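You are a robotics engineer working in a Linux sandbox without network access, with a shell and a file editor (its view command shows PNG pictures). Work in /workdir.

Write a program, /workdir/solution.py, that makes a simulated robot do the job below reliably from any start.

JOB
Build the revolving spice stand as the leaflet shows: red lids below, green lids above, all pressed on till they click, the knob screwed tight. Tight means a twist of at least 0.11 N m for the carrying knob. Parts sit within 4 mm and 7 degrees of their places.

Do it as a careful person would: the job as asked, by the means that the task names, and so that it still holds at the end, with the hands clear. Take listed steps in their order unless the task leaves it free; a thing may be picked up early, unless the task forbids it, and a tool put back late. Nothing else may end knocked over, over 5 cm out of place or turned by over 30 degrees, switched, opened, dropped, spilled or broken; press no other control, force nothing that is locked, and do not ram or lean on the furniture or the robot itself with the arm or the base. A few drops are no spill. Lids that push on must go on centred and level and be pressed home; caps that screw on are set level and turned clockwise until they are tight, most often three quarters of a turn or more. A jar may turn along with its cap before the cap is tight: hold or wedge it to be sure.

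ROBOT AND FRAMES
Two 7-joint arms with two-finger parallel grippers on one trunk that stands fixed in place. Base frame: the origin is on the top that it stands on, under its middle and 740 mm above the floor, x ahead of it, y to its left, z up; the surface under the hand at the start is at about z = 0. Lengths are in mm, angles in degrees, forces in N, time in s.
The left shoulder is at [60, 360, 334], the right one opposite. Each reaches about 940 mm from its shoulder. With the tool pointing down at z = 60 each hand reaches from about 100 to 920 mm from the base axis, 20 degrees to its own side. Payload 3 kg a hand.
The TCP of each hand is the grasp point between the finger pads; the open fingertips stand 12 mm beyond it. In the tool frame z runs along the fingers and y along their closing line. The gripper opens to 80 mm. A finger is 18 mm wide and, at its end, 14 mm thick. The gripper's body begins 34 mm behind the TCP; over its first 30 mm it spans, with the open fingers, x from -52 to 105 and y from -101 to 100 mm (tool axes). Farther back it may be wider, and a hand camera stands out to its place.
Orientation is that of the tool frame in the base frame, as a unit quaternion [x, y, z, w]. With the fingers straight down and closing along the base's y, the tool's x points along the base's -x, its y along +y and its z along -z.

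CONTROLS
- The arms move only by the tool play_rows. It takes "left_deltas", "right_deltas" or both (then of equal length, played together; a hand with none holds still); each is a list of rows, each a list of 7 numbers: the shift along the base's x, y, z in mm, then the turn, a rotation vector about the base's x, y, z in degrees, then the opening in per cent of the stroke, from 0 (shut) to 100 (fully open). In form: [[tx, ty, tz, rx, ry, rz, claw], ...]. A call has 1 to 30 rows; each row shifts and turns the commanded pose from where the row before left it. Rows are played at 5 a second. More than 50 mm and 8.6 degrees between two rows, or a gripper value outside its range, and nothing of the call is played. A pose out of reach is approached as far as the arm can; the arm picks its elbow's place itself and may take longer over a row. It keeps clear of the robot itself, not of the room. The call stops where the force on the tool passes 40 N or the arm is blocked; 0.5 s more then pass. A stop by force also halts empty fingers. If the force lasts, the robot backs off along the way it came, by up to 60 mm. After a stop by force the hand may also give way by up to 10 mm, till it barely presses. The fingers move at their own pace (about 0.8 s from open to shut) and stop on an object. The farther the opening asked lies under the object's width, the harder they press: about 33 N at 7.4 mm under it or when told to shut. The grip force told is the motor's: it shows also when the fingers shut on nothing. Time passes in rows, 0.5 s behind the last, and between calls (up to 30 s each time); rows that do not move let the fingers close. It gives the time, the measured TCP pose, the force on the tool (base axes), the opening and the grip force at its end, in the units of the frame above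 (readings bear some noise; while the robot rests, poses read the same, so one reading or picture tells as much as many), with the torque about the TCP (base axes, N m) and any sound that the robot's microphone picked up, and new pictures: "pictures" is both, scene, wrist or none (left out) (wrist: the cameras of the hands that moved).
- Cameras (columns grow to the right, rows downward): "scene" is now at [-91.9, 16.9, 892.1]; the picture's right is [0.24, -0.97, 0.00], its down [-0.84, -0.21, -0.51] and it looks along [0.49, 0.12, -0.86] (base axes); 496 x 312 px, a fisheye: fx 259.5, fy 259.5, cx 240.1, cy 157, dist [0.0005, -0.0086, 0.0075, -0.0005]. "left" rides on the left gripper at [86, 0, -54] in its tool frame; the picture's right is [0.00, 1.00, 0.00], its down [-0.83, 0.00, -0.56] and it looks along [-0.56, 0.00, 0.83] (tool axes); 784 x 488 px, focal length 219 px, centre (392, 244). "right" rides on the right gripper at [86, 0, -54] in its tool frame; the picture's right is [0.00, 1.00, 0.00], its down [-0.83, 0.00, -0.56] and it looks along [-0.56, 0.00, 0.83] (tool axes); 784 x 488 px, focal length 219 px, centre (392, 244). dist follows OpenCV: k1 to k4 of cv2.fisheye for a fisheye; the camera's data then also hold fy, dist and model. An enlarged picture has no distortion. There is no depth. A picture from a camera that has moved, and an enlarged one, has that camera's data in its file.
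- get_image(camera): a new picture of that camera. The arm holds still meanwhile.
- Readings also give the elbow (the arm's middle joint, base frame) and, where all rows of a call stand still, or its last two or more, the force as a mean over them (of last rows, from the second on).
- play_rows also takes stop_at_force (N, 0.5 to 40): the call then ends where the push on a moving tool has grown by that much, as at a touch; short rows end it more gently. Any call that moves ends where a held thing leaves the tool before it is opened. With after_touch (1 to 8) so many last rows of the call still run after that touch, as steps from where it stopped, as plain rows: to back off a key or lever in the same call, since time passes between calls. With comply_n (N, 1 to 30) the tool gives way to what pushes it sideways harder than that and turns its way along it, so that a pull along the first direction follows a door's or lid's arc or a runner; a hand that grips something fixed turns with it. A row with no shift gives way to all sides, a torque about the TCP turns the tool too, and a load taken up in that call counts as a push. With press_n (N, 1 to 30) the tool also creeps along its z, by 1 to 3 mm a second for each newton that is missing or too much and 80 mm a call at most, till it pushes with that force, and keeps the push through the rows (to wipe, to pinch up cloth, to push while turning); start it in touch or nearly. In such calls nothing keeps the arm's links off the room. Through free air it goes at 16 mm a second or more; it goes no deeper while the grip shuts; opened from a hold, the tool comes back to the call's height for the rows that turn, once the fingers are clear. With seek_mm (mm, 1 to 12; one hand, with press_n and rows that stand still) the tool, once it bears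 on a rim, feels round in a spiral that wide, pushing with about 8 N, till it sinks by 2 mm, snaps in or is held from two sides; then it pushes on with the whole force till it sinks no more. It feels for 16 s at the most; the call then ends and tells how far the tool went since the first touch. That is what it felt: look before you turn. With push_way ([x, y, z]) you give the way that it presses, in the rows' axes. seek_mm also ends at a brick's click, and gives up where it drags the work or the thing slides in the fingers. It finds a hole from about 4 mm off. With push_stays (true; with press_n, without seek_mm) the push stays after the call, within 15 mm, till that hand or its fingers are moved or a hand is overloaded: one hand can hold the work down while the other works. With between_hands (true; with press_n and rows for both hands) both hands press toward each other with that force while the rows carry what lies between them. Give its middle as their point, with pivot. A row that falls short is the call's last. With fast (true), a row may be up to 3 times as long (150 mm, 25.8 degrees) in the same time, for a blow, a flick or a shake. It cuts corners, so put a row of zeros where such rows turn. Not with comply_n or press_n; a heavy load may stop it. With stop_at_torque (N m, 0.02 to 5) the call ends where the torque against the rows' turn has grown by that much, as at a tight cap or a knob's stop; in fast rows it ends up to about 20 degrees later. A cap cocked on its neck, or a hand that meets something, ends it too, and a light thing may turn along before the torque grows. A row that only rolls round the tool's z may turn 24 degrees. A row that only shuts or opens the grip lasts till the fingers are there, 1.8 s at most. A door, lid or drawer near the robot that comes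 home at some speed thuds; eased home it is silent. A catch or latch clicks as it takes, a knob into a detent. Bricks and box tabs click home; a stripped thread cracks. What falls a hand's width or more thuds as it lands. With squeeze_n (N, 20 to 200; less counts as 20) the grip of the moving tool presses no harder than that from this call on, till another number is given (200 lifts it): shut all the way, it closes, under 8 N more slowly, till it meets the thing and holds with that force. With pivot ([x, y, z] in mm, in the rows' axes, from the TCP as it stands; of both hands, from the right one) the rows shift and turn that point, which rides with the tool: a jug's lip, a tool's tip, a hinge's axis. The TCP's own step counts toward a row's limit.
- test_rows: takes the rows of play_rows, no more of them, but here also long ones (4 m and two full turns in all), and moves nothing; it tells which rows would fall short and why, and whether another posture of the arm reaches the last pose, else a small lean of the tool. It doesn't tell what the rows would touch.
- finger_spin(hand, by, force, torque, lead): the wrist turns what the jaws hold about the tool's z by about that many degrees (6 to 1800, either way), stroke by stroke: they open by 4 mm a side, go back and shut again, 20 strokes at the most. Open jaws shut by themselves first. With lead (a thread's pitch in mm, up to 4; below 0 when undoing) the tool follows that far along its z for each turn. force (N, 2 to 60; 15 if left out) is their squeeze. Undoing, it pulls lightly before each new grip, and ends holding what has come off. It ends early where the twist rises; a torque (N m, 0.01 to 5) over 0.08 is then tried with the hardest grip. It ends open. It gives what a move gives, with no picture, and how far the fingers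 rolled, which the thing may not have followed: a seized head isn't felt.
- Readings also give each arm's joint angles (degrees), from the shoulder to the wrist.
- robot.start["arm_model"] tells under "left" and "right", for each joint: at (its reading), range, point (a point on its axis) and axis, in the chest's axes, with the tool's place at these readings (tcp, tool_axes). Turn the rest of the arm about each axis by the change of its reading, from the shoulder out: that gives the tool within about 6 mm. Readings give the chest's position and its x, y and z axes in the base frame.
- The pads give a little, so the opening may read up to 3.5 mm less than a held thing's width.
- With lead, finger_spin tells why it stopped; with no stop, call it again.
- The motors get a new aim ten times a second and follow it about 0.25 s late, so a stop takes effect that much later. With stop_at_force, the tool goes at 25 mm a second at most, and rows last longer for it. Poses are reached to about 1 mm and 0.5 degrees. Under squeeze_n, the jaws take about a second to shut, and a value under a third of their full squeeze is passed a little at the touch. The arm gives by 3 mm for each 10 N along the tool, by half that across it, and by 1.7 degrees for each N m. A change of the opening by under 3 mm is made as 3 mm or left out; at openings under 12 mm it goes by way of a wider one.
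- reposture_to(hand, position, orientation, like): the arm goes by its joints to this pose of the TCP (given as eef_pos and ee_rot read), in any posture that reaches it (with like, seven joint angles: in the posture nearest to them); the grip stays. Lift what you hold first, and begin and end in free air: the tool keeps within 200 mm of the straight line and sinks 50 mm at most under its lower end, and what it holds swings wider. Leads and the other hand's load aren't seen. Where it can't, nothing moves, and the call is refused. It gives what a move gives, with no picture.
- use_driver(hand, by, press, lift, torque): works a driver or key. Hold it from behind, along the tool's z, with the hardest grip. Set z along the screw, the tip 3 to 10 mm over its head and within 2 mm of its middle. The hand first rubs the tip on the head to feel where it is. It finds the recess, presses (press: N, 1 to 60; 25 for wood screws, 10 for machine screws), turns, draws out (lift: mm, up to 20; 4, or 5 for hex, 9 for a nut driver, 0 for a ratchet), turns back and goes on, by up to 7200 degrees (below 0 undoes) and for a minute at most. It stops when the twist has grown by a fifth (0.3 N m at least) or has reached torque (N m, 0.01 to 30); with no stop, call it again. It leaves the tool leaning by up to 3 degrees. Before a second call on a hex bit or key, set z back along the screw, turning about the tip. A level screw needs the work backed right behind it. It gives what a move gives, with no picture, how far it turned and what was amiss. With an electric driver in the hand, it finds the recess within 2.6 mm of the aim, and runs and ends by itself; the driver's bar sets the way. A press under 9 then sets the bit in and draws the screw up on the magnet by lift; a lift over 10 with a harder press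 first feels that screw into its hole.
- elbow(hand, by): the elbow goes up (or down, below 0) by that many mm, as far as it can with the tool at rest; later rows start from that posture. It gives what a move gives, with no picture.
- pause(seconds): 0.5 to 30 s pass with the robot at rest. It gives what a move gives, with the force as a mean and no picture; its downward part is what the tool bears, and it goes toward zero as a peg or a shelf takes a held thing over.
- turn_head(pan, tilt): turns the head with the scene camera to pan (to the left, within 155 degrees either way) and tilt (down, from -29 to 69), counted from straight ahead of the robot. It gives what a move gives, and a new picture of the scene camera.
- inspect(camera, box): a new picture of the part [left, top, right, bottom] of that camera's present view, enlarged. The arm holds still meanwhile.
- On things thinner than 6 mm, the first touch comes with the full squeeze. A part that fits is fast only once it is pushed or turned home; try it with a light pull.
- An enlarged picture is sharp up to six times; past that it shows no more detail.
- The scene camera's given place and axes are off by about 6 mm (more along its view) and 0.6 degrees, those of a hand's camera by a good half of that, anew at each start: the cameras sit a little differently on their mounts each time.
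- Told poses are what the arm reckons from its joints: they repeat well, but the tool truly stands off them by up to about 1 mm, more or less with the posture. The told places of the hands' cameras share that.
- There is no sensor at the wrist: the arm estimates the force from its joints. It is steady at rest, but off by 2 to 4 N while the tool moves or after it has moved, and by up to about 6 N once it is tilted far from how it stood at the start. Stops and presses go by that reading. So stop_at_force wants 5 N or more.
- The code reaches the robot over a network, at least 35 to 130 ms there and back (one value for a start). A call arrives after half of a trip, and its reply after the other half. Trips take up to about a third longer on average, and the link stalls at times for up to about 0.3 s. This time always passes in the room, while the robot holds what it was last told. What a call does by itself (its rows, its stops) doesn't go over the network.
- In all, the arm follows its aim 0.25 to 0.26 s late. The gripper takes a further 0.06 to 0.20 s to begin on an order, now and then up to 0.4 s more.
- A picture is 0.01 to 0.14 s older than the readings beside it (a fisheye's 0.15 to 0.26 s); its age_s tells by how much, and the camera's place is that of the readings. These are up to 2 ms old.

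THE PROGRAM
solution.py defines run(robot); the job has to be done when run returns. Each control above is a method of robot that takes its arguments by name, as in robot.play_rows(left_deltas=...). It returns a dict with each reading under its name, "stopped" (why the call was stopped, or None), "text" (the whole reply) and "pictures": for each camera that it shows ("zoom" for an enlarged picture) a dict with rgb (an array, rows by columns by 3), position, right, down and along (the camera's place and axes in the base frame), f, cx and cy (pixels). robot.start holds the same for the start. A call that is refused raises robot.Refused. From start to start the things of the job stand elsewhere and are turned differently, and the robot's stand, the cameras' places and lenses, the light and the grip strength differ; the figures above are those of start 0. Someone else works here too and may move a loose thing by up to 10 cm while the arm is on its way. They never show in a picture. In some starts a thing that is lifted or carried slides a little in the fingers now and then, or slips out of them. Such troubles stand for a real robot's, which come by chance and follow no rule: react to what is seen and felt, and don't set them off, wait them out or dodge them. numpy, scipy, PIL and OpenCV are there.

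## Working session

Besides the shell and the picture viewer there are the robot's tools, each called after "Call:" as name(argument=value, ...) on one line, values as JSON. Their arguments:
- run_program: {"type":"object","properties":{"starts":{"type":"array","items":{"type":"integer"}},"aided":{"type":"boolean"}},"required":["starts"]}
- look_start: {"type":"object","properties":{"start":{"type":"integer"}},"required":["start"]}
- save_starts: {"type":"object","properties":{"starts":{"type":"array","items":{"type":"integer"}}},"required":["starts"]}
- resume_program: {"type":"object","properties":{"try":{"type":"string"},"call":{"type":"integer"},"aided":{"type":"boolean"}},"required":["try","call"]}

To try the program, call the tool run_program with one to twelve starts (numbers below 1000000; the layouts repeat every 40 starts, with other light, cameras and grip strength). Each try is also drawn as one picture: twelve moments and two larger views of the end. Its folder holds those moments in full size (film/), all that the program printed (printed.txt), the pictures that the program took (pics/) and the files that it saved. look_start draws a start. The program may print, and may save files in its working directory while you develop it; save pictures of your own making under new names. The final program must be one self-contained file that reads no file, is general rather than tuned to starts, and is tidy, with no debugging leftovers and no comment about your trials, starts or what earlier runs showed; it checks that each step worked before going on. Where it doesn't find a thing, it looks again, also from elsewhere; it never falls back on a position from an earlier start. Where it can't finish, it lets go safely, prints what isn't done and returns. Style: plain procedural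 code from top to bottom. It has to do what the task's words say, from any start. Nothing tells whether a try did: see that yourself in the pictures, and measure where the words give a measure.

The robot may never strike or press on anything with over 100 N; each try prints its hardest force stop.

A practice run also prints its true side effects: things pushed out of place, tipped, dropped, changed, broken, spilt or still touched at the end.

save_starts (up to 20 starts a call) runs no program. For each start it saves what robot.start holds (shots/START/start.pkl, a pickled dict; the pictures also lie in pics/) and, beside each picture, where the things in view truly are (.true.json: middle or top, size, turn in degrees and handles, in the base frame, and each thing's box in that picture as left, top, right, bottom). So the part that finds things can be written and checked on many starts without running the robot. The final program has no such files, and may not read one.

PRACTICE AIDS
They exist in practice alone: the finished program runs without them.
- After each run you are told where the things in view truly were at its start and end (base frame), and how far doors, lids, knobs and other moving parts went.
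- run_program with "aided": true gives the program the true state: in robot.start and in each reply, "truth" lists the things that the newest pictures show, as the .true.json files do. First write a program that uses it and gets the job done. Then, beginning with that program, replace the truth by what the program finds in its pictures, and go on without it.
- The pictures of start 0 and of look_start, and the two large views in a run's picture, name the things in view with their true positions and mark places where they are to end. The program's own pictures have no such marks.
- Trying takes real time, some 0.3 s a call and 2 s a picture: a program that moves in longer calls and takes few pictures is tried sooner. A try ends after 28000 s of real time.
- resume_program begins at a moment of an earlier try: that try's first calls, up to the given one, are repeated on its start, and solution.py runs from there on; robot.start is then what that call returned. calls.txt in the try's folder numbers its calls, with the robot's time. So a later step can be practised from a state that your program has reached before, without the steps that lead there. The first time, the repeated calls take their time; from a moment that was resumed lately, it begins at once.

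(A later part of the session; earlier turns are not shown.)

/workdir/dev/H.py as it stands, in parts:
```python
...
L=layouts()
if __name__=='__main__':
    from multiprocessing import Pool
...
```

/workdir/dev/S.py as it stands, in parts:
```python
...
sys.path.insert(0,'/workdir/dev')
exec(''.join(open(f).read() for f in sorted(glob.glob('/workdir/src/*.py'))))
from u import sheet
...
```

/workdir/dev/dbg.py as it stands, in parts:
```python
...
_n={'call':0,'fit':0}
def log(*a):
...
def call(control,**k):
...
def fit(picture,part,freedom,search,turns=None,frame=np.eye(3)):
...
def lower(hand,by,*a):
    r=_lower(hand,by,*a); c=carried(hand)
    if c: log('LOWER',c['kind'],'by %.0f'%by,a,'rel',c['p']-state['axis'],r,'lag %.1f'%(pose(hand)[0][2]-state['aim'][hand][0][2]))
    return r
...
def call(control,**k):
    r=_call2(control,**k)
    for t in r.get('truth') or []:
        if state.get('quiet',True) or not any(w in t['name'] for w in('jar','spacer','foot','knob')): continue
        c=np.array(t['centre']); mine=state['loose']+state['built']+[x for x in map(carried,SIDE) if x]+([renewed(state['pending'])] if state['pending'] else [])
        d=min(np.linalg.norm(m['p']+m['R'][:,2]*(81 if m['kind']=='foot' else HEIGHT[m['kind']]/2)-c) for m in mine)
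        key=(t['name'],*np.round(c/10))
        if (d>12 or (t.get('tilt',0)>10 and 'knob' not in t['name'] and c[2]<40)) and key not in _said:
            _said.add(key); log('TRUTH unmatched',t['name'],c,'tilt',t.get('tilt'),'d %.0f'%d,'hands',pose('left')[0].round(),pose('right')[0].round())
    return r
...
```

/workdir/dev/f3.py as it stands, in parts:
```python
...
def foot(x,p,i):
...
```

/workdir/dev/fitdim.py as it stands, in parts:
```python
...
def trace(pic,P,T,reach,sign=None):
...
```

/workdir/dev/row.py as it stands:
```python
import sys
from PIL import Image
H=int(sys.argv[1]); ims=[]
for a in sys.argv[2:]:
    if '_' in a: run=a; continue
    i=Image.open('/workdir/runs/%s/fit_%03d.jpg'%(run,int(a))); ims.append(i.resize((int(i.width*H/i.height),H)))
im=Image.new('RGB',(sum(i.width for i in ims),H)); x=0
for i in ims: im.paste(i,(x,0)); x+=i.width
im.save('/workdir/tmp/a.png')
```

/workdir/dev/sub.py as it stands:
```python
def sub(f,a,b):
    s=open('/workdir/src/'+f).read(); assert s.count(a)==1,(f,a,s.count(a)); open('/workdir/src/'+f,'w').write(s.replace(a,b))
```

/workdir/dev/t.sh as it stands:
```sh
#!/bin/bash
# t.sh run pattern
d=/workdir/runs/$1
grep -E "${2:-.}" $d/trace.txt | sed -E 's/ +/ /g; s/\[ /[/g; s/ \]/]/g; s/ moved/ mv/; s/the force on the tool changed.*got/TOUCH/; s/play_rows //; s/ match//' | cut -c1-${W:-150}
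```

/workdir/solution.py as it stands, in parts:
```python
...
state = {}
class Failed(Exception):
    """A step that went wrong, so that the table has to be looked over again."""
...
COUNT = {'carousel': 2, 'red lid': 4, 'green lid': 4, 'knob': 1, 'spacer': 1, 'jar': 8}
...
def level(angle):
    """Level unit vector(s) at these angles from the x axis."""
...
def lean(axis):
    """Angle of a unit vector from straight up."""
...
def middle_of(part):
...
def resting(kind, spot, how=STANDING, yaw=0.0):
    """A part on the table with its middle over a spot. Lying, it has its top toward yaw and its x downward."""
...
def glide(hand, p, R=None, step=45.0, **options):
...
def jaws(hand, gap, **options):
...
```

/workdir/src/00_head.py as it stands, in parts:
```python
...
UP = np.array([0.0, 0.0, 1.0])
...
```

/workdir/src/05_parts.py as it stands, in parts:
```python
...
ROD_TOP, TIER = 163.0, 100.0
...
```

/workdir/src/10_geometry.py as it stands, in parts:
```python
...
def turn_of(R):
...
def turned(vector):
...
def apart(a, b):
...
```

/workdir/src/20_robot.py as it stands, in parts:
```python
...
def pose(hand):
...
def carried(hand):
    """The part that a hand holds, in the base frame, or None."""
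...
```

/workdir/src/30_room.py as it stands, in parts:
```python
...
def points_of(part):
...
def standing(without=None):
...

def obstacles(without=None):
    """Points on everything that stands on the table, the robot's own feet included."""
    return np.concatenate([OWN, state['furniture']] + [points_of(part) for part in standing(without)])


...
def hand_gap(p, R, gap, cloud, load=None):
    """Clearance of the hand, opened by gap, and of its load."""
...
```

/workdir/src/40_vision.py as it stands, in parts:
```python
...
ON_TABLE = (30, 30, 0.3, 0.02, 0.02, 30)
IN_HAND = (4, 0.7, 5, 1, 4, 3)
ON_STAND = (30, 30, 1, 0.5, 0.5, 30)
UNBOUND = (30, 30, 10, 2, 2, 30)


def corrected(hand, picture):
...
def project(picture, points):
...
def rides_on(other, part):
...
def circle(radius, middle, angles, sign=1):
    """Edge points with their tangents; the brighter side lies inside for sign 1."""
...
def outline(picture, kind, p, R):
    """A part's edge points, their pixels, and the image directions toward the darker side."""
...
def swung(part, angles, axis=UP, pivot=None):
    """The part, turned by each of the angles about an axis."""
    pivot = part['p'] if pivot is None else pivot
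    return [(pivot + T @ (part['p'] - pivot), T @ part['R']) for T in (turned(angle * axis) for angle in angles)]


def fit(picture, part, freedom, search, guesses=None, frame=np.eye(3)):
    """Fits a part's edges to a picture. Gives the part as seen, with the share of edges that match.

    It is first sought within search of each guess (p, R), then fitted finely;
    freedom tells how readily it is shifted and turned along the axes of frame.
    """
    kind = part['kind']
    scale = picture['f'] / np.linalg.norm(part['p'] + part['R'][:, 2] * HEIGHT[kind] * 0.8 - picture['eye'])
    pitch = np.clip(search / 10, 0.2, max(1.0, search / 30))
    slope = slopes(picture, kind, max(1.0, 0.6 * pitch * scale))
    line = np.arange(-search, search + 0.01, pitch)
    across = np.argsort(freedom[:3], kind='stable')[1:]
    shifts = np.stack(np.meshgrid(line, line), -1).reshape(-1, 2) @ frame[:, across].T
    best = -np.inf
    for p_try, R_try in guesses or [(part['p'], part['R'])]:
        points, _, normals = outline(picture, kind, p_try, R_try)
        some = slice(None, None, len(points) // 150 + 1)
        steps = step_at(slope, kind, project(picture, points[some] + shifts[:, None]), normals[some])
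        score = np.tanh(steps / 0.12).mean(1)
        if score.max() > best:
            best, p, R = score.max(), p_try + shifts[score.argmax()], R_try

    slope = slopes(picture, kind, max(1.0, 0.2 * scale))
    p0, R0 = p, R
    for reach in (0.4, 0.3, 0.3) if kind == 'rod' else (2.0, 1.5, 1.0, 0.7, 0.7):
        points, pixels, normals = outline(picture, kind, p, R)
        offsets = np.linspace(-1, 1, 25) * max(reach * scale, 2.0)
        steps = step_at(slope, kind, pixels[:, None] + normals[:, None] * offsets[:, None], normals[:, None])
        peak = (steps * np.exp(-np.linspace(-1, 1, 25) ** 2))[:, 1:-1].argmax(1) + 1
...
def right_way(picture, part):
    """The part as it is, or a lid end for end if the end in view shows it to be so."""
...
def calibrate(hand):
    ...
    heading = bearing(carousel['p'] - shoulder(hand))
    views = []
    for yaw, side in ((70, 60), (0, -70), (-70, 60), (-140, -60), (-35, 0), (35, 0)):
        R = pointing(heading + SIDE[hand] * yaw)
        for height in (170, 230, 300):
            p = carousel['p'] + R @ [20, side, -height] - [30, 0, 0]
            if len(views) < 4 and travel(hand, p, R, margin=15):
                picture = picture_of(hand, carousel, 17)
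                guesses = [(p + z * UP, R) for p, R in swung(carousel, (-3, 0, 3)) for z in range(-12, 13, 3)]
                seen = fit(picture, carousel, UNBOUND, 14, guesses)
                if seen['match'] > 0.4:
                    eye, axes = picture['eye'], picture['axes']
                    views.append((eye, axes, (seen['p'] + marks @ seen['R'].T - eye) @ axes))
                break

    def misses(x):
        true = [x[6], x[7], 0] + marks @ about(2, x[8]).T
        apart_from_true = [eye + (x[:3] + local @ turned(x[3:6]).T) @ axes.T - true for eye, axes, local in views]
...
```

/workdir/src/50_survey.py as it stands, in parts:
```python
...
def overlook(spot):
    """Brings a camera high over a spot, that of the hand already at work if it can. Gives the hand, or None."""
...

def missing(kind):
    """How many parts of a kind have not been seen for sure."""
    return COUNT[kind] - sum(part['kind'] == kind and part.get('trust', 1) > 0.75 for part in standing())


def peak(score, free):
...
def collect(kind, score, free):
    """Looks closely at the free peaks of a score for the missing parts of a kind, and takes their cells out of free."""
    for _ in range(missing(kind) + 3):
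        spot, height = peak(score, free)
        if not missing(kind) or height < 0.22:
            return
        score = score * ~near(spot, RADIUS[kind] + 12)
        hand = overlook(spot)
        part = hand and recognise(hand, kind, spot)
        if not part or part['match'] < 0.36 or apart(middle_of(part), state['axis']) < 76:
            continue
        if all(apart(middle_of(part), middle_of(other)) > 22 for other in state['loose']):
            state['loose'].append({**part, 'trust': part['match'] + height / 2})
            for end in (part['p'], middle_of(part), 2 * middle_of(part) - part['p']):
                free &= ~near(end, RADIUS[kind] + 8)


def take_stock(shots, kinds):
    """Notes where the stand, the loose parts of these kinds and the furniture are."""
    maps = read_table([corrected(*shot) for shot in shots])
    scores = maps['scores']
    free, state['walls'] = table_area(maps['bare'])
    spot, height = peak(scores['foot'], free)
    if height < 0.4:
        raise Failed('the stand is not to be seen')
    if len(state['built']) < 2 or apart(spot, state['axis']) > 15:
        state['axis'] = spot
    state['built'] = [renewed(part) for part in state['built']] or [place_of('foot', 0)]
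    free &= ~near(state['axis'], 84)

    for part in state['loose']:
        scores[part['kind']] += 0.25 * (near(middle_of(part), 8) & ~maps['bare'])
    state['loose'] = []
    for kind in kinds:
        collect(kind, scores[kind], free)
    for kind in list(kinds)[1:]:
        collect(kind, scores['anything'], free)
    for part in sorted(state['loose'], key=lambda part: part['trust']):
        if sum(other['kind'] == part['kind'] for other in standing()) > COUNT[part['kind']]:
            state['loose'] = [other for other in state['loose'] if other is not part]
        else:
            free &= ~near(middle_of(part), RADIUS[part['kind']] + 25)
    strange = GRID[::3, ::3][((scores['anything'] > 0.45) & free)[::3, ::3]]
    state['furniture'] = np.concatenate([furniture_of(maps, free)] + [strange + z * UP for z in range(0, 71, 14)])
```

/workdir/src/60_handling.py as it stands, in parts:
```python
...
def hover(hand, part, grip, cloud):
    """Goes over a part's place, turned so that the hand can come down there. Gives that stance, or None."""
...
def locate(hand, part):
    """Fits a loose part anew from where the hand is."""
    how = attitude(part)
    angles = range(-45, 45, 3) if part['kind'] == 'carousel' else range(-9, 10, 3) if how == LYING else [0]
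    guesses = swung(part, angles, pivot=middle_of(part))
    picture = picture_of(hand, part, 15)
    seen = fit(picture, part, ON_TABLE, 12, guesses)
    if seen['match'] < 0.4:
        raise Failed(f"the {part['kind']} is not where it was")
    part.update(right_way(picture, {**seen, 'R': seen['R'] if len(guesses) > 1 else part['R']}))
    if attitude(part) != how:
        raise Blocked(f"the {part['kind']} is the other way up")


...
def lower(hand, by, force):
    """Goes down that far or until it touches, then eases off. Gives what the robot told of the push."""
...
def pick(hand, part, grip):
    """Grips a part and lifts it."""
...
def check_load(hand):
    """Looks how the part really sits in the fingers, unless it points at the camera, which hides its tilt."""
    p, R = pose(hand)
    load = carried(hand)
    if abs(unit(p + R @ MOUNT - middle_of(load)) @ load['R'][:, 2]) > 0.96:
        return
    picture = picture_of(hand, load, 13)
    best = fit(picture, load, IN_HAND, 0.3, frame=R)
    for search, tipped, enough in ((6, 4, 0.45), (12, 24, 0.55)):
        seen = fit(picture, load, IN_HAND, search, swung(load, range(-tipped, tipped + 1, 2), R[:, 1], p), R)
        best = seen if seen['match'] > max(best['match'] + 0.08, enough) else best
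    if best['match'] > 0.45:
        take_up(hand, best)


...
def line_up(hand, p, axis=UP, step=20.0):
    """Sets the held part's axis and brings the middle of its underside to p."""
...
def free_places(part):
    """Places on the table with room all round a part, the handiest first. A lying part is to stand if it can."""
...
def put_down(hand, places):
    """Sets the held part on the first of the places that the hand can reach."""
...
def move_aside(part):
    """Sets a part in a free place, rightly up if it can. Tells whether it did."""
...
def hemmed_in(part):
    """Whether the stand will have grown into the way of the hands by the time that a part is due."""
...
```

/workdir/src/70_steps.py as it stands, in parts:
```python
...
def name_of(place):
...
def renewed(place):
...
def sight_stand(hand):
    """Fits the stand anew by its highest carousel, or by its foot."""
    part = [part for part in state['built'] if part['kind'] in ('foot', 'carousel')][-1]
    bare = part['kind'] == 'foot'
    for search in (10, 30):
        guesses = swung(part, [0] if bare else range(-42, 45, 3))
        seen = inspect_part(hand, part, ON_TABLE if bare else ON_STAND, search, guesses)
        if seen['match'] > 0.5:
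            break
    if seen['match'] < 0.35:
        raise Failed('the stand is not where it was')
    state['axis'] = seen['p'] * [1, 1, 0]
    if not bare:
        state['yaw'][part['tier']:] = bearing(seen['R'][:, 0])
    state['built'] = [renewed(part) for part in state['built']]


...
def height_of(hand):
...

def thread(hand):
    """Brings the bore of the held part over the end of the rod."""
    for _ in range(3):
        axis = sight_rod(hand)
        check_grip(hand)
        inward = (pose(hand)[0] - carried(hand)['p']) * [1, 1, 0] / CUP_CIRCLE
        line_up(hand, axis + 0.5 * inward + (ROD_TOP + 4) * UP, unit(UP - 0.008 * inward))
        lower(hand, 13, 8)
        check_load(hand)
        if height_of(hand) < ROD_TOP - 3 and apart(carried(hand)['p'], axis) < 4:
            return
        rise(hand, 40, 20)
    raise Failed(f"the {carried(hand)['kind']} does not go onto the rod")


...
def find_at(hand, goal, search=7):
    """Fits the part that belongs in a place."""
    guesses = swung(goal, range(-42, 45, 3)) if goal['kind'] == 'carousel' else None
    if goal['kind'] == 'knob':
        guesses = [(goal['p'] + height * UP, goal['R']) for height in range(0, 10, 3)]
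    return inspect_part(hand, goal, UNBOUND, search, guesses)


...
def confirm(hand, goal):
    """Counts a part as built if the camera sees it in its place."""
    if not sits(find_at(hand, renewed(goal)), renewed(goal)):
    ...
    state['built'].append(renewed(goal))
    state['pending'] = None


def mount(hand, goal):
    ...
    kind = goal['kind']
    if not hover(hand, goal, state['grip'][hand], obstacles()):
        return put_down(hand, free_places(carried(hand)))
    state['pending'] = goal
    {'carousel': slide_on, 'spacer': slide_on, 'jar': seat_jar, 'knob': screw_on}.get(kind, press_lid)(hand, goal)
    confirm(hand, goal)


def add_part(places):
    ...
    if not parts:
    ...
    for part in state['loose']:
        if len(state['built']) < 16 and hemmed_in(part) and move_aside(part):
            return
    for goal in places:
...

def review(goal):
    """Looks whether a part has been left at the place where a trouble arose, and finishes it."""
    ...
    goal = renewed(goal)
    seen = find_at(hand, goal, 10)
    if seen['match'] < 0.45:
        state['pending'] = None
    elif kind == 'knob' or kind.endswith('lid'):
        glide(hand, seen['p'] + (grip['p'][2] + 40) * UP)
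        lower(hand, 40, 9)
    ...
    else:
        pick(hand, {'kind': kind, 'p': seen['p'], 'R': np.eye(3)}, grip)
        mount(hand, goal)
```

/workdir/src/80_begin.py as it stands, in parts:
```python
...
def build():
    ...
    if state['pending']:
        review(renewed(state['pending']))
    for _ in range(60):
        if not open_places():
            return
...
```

```bash
cd /workdir; python3 dev/row.py 600 038_start4 43 45; W=170 dev/t.sh 038_start4 . | awk -F'[[ ]' '$2>=150 && $2<=210' | grep -v -E "fit (4[2-9]|5[0-9]|6[0-4])" | cut -c1-170
```

```text
[150 t=173] fit 33 jar 0.73 p [296.97 545.28 0.17] mv [-0.03 2.28 0.17] turn [0. -0. -0.03]
[150 t=173] fit 34 jar 0.22 p [255.96 529.62 21.87] mv [-7.04 -13.38 -0.03] turn [-0. 0. 20.44]
[150 t=173] fit 35 jar 0.18 p [255.54 530.45 21.83] mv [-0.42 0.82 -0.03] turn [-0. 0. -0.81]
[150 t=173] fit 36 jar 0.16 p [318.6 554.06 21.89] mv [62.64 24.44 0.02] turn [-0. -0. -177.33]
[150 t=173] fit 37 jar 0.27 p [295.03 544.59 67.97] mv [-1.97 1.59 -0.03] turn [-0. -0. 0.11]
[150 t=173] survey 10 walls [819. -624. 838.] axis [378. 87.] n 21 kno 395 -157L 0.47
[150 t=173] PICK carousel right [544.62 -110.79 0.26] tilt 0 cpu 14
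[157 t=186] fit 38 carousel 0.81 p [545.29 -112.48 -0.13] mv [0.67 -1.69 -0.39] turn [-0. 0. -0.]
[159 t=188] fit 39 carousel 0.81 p [545.25 -112.62 -0.26] mv [-0.04 -0.14 -0.14] turn [-0. 0.01 -0.05]
[160 t=190] right {'stop_at_force': 9} p [516.3, -157.9, 16.9] F [-0.9, 0.4, 0.2] T [-0.06, -0.08, 0.12] open 60.0 | 
[161 t=190] fit 40 carousel 0.77 p [545.48 -112.38 -0.08] mv [0.18 0.1 0.05] turn [-0. 0. -0.03]
[171 t=201] fit 41 foot 0.97 p [378.65 85.97 -0.6] mv [0.65 -1.03 -0.6] turn [0. 0. 7.97]
[177 t=207] right {'stop_at_force': 8} p [353.0, 38.7, 181.0] F [2.1, 0.9, -1.2] T [0.16, -0.17, 0.02] open 50.3 | stopped in row 3 (right hand): TOUCH
[177 t=207] LOWER carousel by 13 (8,) rel [1.15 -0.4 163.91] True lag 0.0
[188 t=214] right {'stop_at_force': 8} p [351.2, 38.9, 182.6] F [-0.9, -1.1, -2.6] T [0.21, -0.07, 0.19] open 50.3 | stopped in row 3 (right hand): TOUCH
[188 t=214] LOWER carousel by 13 (8,) rel [-1.16 -0.2 164.68] True lag 0.0
[199 t=222] right {'stop_at_force': 8} p [352.7, 38.1, 176.0] F [0.1, 1.2, -1.0] T [-0.01, 0.05, 0.23] open 50.3 | stopped in row 3 (right hand): TOUCH
[199 t=222] LOWER carousel by 13 (8,) rel [0.73 -1.08 158.3] True lag 0.0
[201 t=224] right {'stop_at_force': 9} p [353.7, 37.5, 174.2] F [1.8, -1.2, 0.3] T [0.05, -0.06, 0.06] open 50.3 | stopped in row 3 (right hand): TOUCH
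[201 t=224] LOWER carousel by 139 (9,) rel [2.12 -1.85 156.64] True lag 0.0
[204 t=226] fit 65 carousel 0.91 p [378.7 85.52 19.93] mv [0.1 -0.39 -0.07] turn [-0.02 0.08 -1.64]
[204 t=226] BUILT carousel 0 None
[204 t=226] SAVED s204
[204 t=226] PICK jar left [562.88 33.47 0.22] tilt 0 cpu 18
```

View /workdir/tmp/a.png

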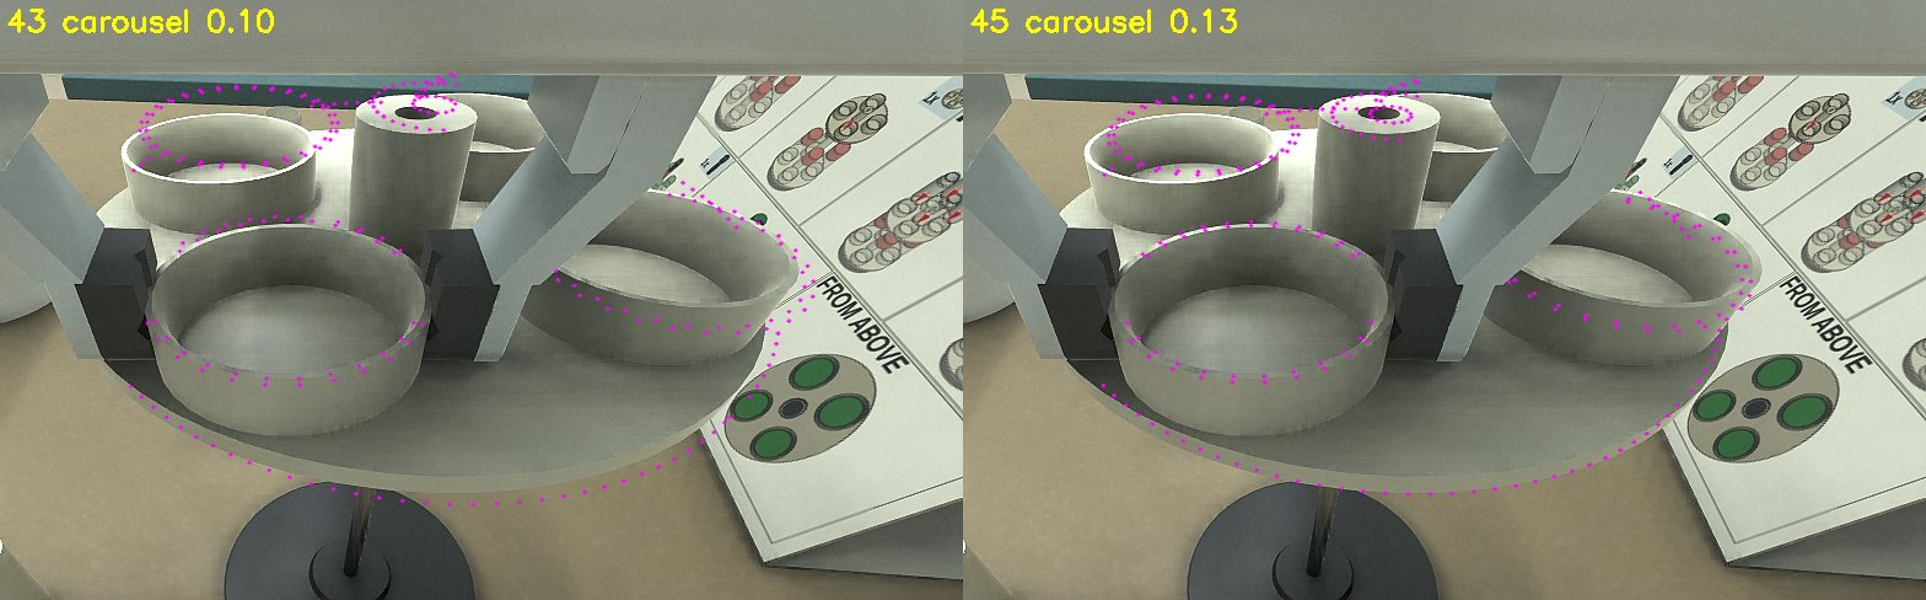

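```bash
cd /workdir; cat dev/lib0.py | head -30; cat > dev/q2.py <<'P'
import pickle,numpy as np,cv2,glob,sys,time
exec(''.join(open(f).read() for f in sorted(glob.glob('/workdir/src/*.py'))))
np.set_printoptions(precision=2,suppress=True)
def load(run,n):
    pic,part,freedom,search,turns,frame=pickle.load(open('/workdir/runs/%s/fit_%03d.pkl'%(run,n),'rb'))
    pic['log']=np.log(cv2.imdecode(pic['rgb'],1).astype(np.float32)+8); return pic,part,freedom,search,turns,frame
def draw(pic,s,text=''):
    im=np.nan_to_num(np.clip((np.exp(pic['log'])-8),0,255)); im=np.clip(im*(130/im.mean()),0,255).astype(np.uint8)[...,::-1].copy()
    for u,v in outline(pic,s['kind'],s['p'],s['R'])[1][::2]:
        if abs(u)<3000 and abs(v)<3000: cv2.circle(im,(int(u*16),int(v*16)),16,(255,0,255),-1,cv2.LINE_AA,4)
    im=im[::-1,::-1].copy(); cv2.putText(im,'%s %.2f'%(text,s.get('match',0)),(5,25),0,.8,(0,255,255),2); return im
if __name__=='__main__':
    pic,part,freedom,search,turns,R=load('038_start4',43)
    p=pic['screens'][0][0]
    res=[]
    for a in range(-6,7,3):
      for c in range(-9,10,3):
        g=[(p+T@(pp-p),T@RR) for pp,RR in swung(part,range(-20,21,2),R[:,1],p) for T in [turned(a*R[:,0]+c*R[:,2])]]
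        s=fit(pic,part,IN_HAND,5,g,R); res.append((s['match'],a,c,s))
    for m,a,c,s in sorted(res,key=lambda r:-r[0])[:5]: print(round(m,2),a,c,(s['p']-part['p'])@R,turn_of(s['R']@part['R'].T)@R)
    cv2.imwrite('/workdir/tmp/a.png',draw(pic,max(res,key=lambda r:r[0])[3]))
P
python3 dev/q2.py
```

```text
import numpy as np, cv2, pickle, time
from scipy.spatial.transform import Rotation as Rot
S={}
DOWN=np.diag([-1.,1.,-1.])
def rz(a): return Rot.from_euler('z',a,degrees=True).as_matrix()
def ry(a): return Rot.from_euler('y',a,degrees=True).as_matrix()
def rx(a): return Rot.from_euler('x',a,degrees=True).as_matrix()
def ori(yaw,tilt=0): return rz(yaw)@DOWN@ry(tilt)
def init(robot):
    S['robot']=robot; S['r']=robot.start; S['claw']={h:min(100,robot.start[h+'_opening']/0.8) for h in('left','right')}; S['log']=[]
def call(name,**k):
    r=getattr(S['robot'],name)(**k)
    if 'left_eef_pos' in r or 'right_eef_pos' in r: S['r']={**S['r'],**r}
    return r
def pose(h): return np.array(S['r'][h+'_eef_pos'],float),Rot.from_quat(S['r'][h+'_ee_rot']).as_matrix()
def rows_to(h,p,R,claw=None,step=40,turn=8):
    p0,R0=pose(h)
    d=np.asarray(p,float)-p0; w=Rot.from_matrix(R@R0.T).as_rotvec(degrees=True)
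    n=int(max(1,np.ceil(np.linalg.norm(d)/step),np.ceil(np.linalg.norm(w)/turn)))
    if claw is not None: S['claw'][h]=claw
    return [[*map(float,d/n),*map(float,w/n),float(S['claw'][h])]]*n
def move(h,p,R=None,claw=None,step=40,**k):
    if R is None: R=pose(h)[1]
    rows=rows_to(h,p,R,claw,step)
    for i in range(0,len(rows),30):
        r=call('play_rows',**{h+'_deltas':rows[i:i+30]},**k)
        if r['stopped']: break
    p1,R1=pose(h)
    print('move',h,np.round(p,1),'err',np.round(p1-p,1),round(np.degrees(Rot.from_matrix(R1@R.T).magnitude()),2),'F',r.get(h+'_ft_force'),'J',r.get(h+'_joint angles'),r['stopped'] or '')
    return r
0.65 0 -6 [-0.56  3.1   2.9 ] [ 0.23  3.87 -4.37]
0.44 0 -3 [1.05 3.02 2.32] [ 0.34  4.05 -3.73]
0.22 -3 -9 [2.29 7.47 2.68] [-2.45  6.   -8.27]
0.22 3 -3 [-0.6   1.52  2.7 ] [ 2.28  3.79 -2.75]
0.21 -3 -6 [-0.12  5.43  2.83] [-2.47  4.09 -5.8 ]
```

```bash
cd /workdir; grep -h -E "LOWER (carousel|spacer) by [0-9]+ \(9" runs/03[78]_*/trace.txt | sed -E 's/.*LOWER (\w+).* ([0-9.]+) *\] (\w+).*/\1 \2/' | awk '{printf "%s %d\n",$1,$2}' | sort | uniq -c | tr '\n' ';'; python3 - <<'P'
import re,glob,numpy as np
for kind in ('carousel','spacer','knob','jar','red lid','green lid'):
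  ms=[]
  for f in sorted(glob.glob('/workdir/runs/03[78]_*/trace.txt')):
    L=[l for l in open(f) if ' fit ' in l]
    for a,b,c in zip(L,L[1:],L[2:]):
        if a.split()[0]==b.split()[0]==c.split()[0] and all(' %s match'%kind in x for x in(a,b,c)) and sum(x.split()[0]==a.split()[0] for x in L)==3:
            ms.append((max(float(re.search(r'match ([\d.]+)',x)[1]) for x in(a,b,c)),f[18:26],a.split()[3]))
  ms.sort(); print('\n',kind,len(ms),np.percentile([m[0] for m in ms],[10,50]),[m for m in ms if m[0]<0.55][:12])
P
```

```text
     15 carousel 119;      4 carousel 120;      1 carousel 147;      1 carousel 156;     17 carousel 19;      2 carousel 20;      1 spacer 63;      6 spacer 66;     12 spacer 67;      1 spacer 68;
 carousel 84 [0.55 0.66] [(0.1, 'start4/t', '59'), (0.17, 'start4/t', '43'), (0.17, 'start4/t', '51'), (0.17, 'start4/t', '54'), (0.19, 'start4/t', '62'), (0.29, 'start4/t', '46'), (0.5, 'start11/', '53'), (0.52, 'start11/', '50')]

 spacer 44 [0.693 0.8  ] []

 knob 63 [0.712 0.78 ] [(0.47, 'start7/t', '241')]

 jar 168 [0.511 0.72 ] [(0.23, 'start9/t', '176'), (0.29, 'start1/t', '193'), (0.31, 'start5/t', '186'), (0.33, 'start16/', '195'), (0.34, 'start6/t', '164'), (0.35, 'start15/', '166'), (0.35, 'start17/', '95'), (0.35, 'start6/t', '181'), (0.36, 'start12/', '220'), (0.36, 'start6/t', '204'), (0.38, 'start16/', '211'), (0.4, 'start14/', '93')]

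 red lid 84 [0.843 0.94 ] []

 green lid 104 [0.85 0.94] []
```

```bash
cd /workdir; f=$(grep -l -E "LOWER carousel by [0-9]+ \(9.* 147\.[0-9 ]*\]" runs/03[78]_*/trace.txt); echo $f; W=150 dev/t.sh $(basename $(dirname $f)) . | grep -B9 -A2 -E "LOWER carousel by [0-9]+ \(9.* 147\.[0-9 ]*\]"
```

```text
runs/037_start9/trace.txt
[432 t=537] fit 157 carousel 0.61 p [370.81 -113.49 192.67] mv [-0.84 1.46 0.44] turn [0.07 0.22 0.]
[432 t=537] fit 158 carousel 0.28 p [370.56 -114.66 193.58] mv [0.19 0.86 -0.47] turn [0.35 0.16 0.09]
[432 t=537] fit 159 carousel 0.60 p [370.82 -113.51 192.68] mv [-0.83 1.44 0.44] turn [0.06 0.25 -0.03]
[434 t=540] right {'stop_at_force': 8} p [369.2, -115.8, 178.7] F [1.3, 0.3, -0.5] T [0.07, 0.34, 0.0] open 26.1 | 
[434 t=540] LOWER carousel by 13 (8,) rel [0.59 1.31 153.97] False lag 0.0
[435 t=540] fit 160 carousel 0.64 p [368.92 -113.95 154.11] mv [-0.03 -0.12 -0.13] turn [0.01 -0.03 0.03]
[435 t=540] fit 161 carousel 0.65 p [368.92 -113.95 154.1] mv [-0.03 -0.12 -0.13] turn [0.01 -0.04 0.02]
[435 t=540] fit 162 carousel 0.65 p [368.92 -113.95 154.1] mv [-0.03 -0.12 -0.13] turn [0.01 -0.04 0.02]
[436 t=542] right {'stop_at_force': 9} p [369.0, -115.6, 172.5] F [0.5, -0.4, -0.1] T [-0.23, 0.27, -0.08] open 26.1 | stopped in row 3 (right hand): 
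[436 t=542] LOWER carousel by 35 (9,) rel [0.5 1.45 147.91] True lag 0.0
[439 t=545] fit 163 carousel 0.82 p [368.51 -114.17 119.26] mv [0.28 1.03 -0.74] turn [-0.02 0. -0.02]
[439 t=545] BUILT carousel 1 None
```

```bash
cd /workdir/dev; python3 - <<'P'
from sub import sub
sub('70_steps.py','''    """Brings the bore of the held part over the end of the rod."""''','''    """Brings the bore of the held part over the end of the rod, and gives the rod's axis."""''')
sub('70_steps.py','''apart(carried(hand)['p'], axis) < 4:
            return
''','''apart(carried(hand)['p'], axis) < 4:
            return axis
''')
sub('70_steps.py','''    thread(hand)
    way = height_of(hand) - goal['p'][2] + 1
    if apart(pose(hand)[0], goal['p']) < 20:
        way = min(way, pose(hand)[0][2] - ROD_TOP + 29)
    lower(hand, way, 9)
''','''    axis = thread(hand)
    depth = goal['p'][2] - 1
    if apart(pose(hand)[0], goal['p']) < 20:
        depth = max(depth, height_of(hand) - pose(hand)[0][2] + ROD_TOP - 29)
    for _ in range(3):
        lower(hand, height_of(hand) - depth, 9)
        if height_of(hand) < depth + 6:
            break
        check_load(hand)
        line_up(hand, axis + (height_of(hand) + 1) * UP)
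''')
sub('60_handling.py','''    for search, tipped, enough in ((6, 4, 0.45), (12, 24, 0.55)):
        seen = fit(picture, load, IN_HAND, search, swung(load, range(-tipped, tipped + 1, 2), R[:, 1], p), R)
''','''    spun = swung(load, range(-12, 13, 2) if load['kind'] == 'carousel' else [0], load['R'][:, 2], p)
    for search, tipped, enough in ((6, 4, 0.45), (12, 24, 0.55)):
        guesses = [guess for one in spun for guess in swung(one, range(-tipped, tipped + 1, 2), R[:, 1], p)]
        seen = fit(picture, load, IN_HAND, search, guesses, R)
''')
# guesses become parts
sub('40_vision.py','''    return [(pivot + T @ (part['p'] - pivot), T @ part['R']) for T in (turned(angle * axis) for angle in angles)]
''','''    return [{'p': pivot + T @ (part['p'] - pivot), 'R': T @ part['R']} for T in (turned(a * axis) for a in angles)]
''')
sub('40_vision.py','''of each guess (p, R), then''','''of each guess at its pose, then''')
sub('40_vision.py','''    for p_try, R_try in guesses or [(part['p'], part['R'])]:
        points, _, normals = outline(picture, kind, p_try, R_try)
''','''    for guess in guesses or [part]:
        points, _, normals = outline(picture, kind, guess['p'], guess['R'])
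''')
sub('40_vision.py','''score.max(), p_try + shifts[score.argmax()], R_try''','''score.max(), guess['p'] + shifts[score.argmax()], guess['R']''')
sub('40_vision.py','''                guesses = [(p + z * UP, R) for p, R in swung(carousel, (-3, 0, 3)) for z in range(-12, 13, 3)]
''','''                guesses = [guess for one in swung(carousel, (-3, 0, 3)) for guess in lifted(one, range(-12, 13, 3))]
''')
sub('40_vision.py','''def fit(picture, part,''','''def lifted(part, heights):
    return [{'p': part['p'] + height * UP, 'R': part['R']} for height in heights]


def fit(picture, part,''')
sub('70_steps.py','''    guesses = swung(goal, range(-42, 45, 3)) if goal['kind'] == 'carousel' else None
    if goal['kind'] == 'knob':
        guesses = [(goal['p'] + height * UP, goal['R']) for height in range(0, 10, 3)]
''','''    guesses = {'carousel': swung(goal, range(-42, 45, 3)), 'knob': lifted(goal, range(0, 10, 3))}.get(goal['kind'])
''')
P
cd ..; cat > /tmp/t.py <<'P'
import sys; sys.path.insert(0,'/workdir/dev')
from q2 import *
for run,n in (('038_start4',43),('038_start4',46),('038_start4',51),('038_start4',59),('037_start11',50),('037_start9',157)):
    pic,load_,freedom,search,turns,R=load(run,n); p=pic['screens'][0][0]; t=time.time()
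    spun = swung(load_, range(-12, 13, 2), load_['R'][:, 2], p)
    for search, tipped in ((6,4),(12,24)):
        s=fit(pic,load_,IN_HAND,search,[g for one in spun for g in swung(one,range(-tipped,tipped+1,2),R[:,1],p)],R)
        print(run,n,round(s['match'],2),(s['p']-load_['p'])@R,turn_of(s['R']@load_['R'].T)@R,round(time.time()-t,1))
P
python3 /tmp/t.py
```

```text
038_start4 43 0.64 [-0.58  3.08  2.9 ] [ 0.23  3.85 -4.36] 0.4
038_start4 43 0.64 [-0.59  3.08  2.9 ] [ 0.23  3.85 -4.36] 3.3
038_start4 46 0.69 [-0.7   2.91  2.77] [ 0.2   3.73 -4.23] 0.4
038_start4 46 0.69 [-0.7   2.91  2.77] [ 0.2   3.73 -4.23] 3.3
038_start4 51 0.62 [-0.7   2.71  2.8 ] [ 0.11  3.9  -4.29] 0.5
038_start4 51 0.62 [-0.7   2.71  2.8 ] [ 0.12  3.91 -4.27] 3.4
038_start4 59 0.41 [-2.57  3.17 -4.06] [ 0.19 -4.98 -4.75] 0.4
038_start4 59 0.42 [-2.57  3.16 -4.06] [ 0.19 -4.98 -4.74] 3.4
037_start11 50 0.52 [-1.52  0.75 -0.72] [-0.01  0.18 -0.61] 0.4
037_start11 50 0.52 [-1.52  0.75 -0.72] [-0.02  0.18 -0.61] 3.3
037_start9 157 0.61 [-0.83  1.45  0.44] [0.06 0.19 0.04] 0.6
037_start9 157 0.61 [-0.83  1.46  0.44] [0.08 0.21 0.03] 4.2
```

```bash
cd /workdir/dev; python3 - <<'P'
from sub import sub
sub('40_vision.py','''UNBOUND = (30, 30, 10, 2, 2, 30)
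''','''UNBOUND = (30, 30, 10, 2, 2, 30)
ANYHOW = (30, 30, 15, 10, 10, 10)
''')
open('/workdir/src/50_survey.py','a').write('''

def search_on(base, kind):
    """Looks for a part that has fallen onto a carousel or the foot, however it lies there."""
    hand = overlook(base['p'] * [1, 1, 0])
    if not hand:
        return
    part = {'kind': kind, 'p': base['p'] + 40 * UP, 'R': np.eye(3), 'fallen': True}
    picture = {**picture_of(hand, part, 110), 'screens': []}
    for other in state['built']:
        if rides_on(other, base) and other['kind'] == kind:
            hull = cv2.convexHull(project(picture, points_of(other)).astype(np.int32))
            cv2.fillConvexPoly(picture['log'], hull, (np.nan,) * 3)
    fits = [fit(picture, part, ANYHOW, 90, [resting(kind, base['p'] + height * UP, tilt / 90, yaw)
                                            for yaw in np.arange(0, 360, 15 / (np.sin(np.radians(tilt)) + 0.01))])
            for height in (4, 18, 76) for tilt in range(0, 181, 15)]
    part = max(fits, key=lambda seen: seen['match'])
    hand = overlook(base['p'] * [1, 1, 0] + [0, 80 if base['p'][1] < 0 else -80, 0]) or hand
    picture = picture_of(hand, part, 15)
    part = fit(picture, part, ANYHOW, 8)
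    if part['match'] > 0.45:
        state['loose'].append(right_way(picture, part))


def search_for_fallen():
    """Seeks the parts that the table does not show, on top of the stand and of the loose carousels."""
    for kind in list(COUNT)[1:]:
        for base in [top_of_stand()] + [part for part in state['loose'] if part['kind'] == 'carousel']:
            if number_of(kind) < COUNT[kind]:
                search_on(base, kind)
''')
sub('50_survey.py','''        if sum(other['kind'] == part['kind'] for other in standing()) > COUNT[part['kind']]:''','''        if number_of(part['kind']) > COUNT[part['kind']]:''')
sub('50_survey.py','''def missing(kind):
    """How many parts of a kind have not been seen for sure."""
    return COUNT[kind] - sum(part['kind'] == kind and part.get('trust', 1) > 0.75 for part in standing())
''','''def number_of(kind, trust=0.0):
    """How many parts of a kind have been seen with more than that trust."""
    return sum(part['kind'] == kind and part.get('trust', 1) > trust for part in standing())
''')
sub('50_survey.py','''    for _ in range(missing(kind) + 3):
        spot, height = peak(score, free)
        if not missing(kind) or height < 0.22:
''','''    for _ in range(COUNT[kind] - number_of(kind, 0.75) + 3):
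        spot, height = peak(score, free)
        if number_of(kind, 0.75) == COUNT[kind] or height < 0.22:
''')
sub('30_room.py','''def obstacles(without=None):''','''def top_of_stand():
    """The highest carousel on the stand, or its foot."""
    return [part for part in state['built'] if part['kind'] in ('foot', 'carousel')][-1]


def obstacles(without=None):''')
sub('70_steps.py','''    part = [part for part in state['built'] if part['kind'] in ('foot', 'carousel')][-1]
''','''    part = top_of_stand()
''')
sub('60_handling.py','''    seen = fit(picture, part, ON_TABLE, 12, guesses)
''','''    seen = fit(picture, part, ANYHOW if 'fallen' in part else ON_TABLE, 12, guesses)
''')
sub('60_handling.py','''seen['R'] if len(guesses) > 1 else part['R']''','''seen['R'] if len(guesses) > 1 or 'fallen' in part else part['R']''')
sub('70_steps.py','''        if len(state['built']) < 16 and hemmed_in(part) and move_aside(part):
''','''        if ('fallen' in part or len(state['built']) < 16 and hemmed_in(part)) and move_aside(part):
''')
sub('70_steps.py','''    seen = find_at(hand, goal, 10)
    if seen['match'] < 0.45:
        state['pending'] = None
    elif kind == 'knob' or kind.endswith('lid'):
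''','''    seen = find_at(hand, goal, 10)
    centred = seen['match'] > 0.45 and apart(seen['p'], goal['p']) < 5 and lean(seen['R'][:, 2]) < 6
    if centred and (kind == 'knob' or kind.endswith('lid') and seen['p'][2] < goal['p'][2] + 7):
''')
sub('70_steps.py','''    else:
        pick(hand, {'kind': kind, 'p': seen['p'], 'R': np.eye(3)}, grip)
        mount(hand, goal)
''','''    state['pending'] = None
''')
sub('70_steps.py','''    if not hover(hand, goal, state['grip'][hand], obstacles()):
        return put_down(hand, free_places(carried(hand)))
    state['pending'] = goal
''','''    if not hover(hand, goal, state['grip'][hand], obstacles()):
        return put_down(hand, free_places(carried(hand)))
    state['pending'] = goal
''')
sub('80_begin.py','''        review(renewed(state['pending']))
''','''        review(renewed(state['pending']))
    search_for_fallen()
''')
P
cat > /workdir/dev/drop2.py <<'P'
# ---- development only: drops loads over the stand on purpose to practise recovery
P_DROP=0.4
_d={'rng':None,'done':set()}
_mount=mount
def mount(hand,goal):
    if _d['rng'] is None: _d['rng']=np.random.default_rng(int(abs(goal['p'][0])*10))
    r=_d['rng']; key=name_of(goal)
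    if goal['kind']!='carousel' and key not in _d['done'] and r.random()<P_DROP and hover(hand,goal,state['grip'][hand],obstacles()):
        _d['done'].add(key)
        if r.random()<.5: state['pending']=goal
        p=state['aim'][hand][0]; to=p+level(r.uniform(0,360))*r.uniform(4,35)+r.uniform(0,15)*UP
        if hand_gap(to,state['aim'][hand][1],60,obstacles(),state['load'][hand])>3: glide(hand,to)
        kind=state['load'][hand]['kind']; state['load'][hand]=None; jaws(hand,state['grip'][hand]['width']+14); call('pause',seconds=1.5)
        r2=call('get_image',camera=hand); cv2.imwrite('drop_%04d.jpg'%_n['call'],r2['pictures'][hand]['rgb'][::-1,::-1,::-1])
        raise Failed('the %s hand lost its load on purpose: %s'%(hand,kind))
    _d['done'].add(key)
    return _mount(hand,goal)
P
cat >> /workdir/dev/dbg.py <<'P'
_search_on=search_on
def search_on(base,kind):
    global fit,picture_of
    n=len(state['loose']); logged,po=fit,picture_of; pics=[]
    def fit(picture,part,freedom,search,*a): return (_fit if search>50 else logged)(picture,part,freedom,search,*a)
    def picture_of(*a):
        p=po(*a); pics.append({**p,'log':None,'rgb':cv2.imencode('.png',np.rint(np.exp(p['log'])-8).astype(np.uint8))[1]}); return p
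    q=state.get('quiet'); state['quiet']=False
    try: _search_on(base,kind)
    finally: fit,picture_of=logged,po; state['quiet']=q
    _pk.dump((pics,base,kind,state['built'],state['now'].get('truth')),open('stray_%04d.pkl'%_n['call'],'wb'))
    f=state['loose'][n:]
    log('SEARCH',kind,'on',base['kind'],base['p'].round(),'->',[(middle_of(x).round(),round(lean(x['R'][:,2])),round(x['match'],2)) for x in f])
P
cd /workdir; sed -i "s/state\['now'\].get('truth')/_n.get('truth')/; s/    for t in r.get('truth') or \[\]:/    _n['truth']=r.get('truth') or _n.get('truth')\n    for t in r.get('truth') or []:/" dev/dbg.py; sed -i "s/r,'lag %.1f'/'stopped' in r,'lag %.1f'/" dev/dbg.py; ./build.sh dev/drop2.py; python3 -m pyflakes solution.py 2>&1 | head; sed -n '/^def review/,/^$/p' src/70_steps.py | tail -22
```

```text
python3.13: No module named pyflakes
        stance = hover(hand, goal, grip, obstacles())
        if stance:
            break
    else:
        raise Failed(f'the place of the {kind} is out of reach')
    sight_stand(hand)
    goal = renewed(goal)
    seen = find_at(hand, goal, 10)
    centred = seen['match'] > 0.45 and apart(seen['p'], goal['p']) < 5 and lean(seen['R'][:, 2]) < 6
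    if centred and (kind == 'knob' or kind.endswith('lid') and seen['p'][2] < goal['p'][2] + 7):
        glide(hand, seen['p'] + (grip['p'][2] + 40) * UP)
        lower(hand, 40, 9)
        if kind == 'knob':
            tighten(hand)
        else:
            close_on(hand, seen)
            press(hand, goal['p'][2])
            let_go(hand, 60)
        confirm(hand, goal)
    elif sits(seen, goal):
        confirm(hand, goal)
    state['pending'] = None
```

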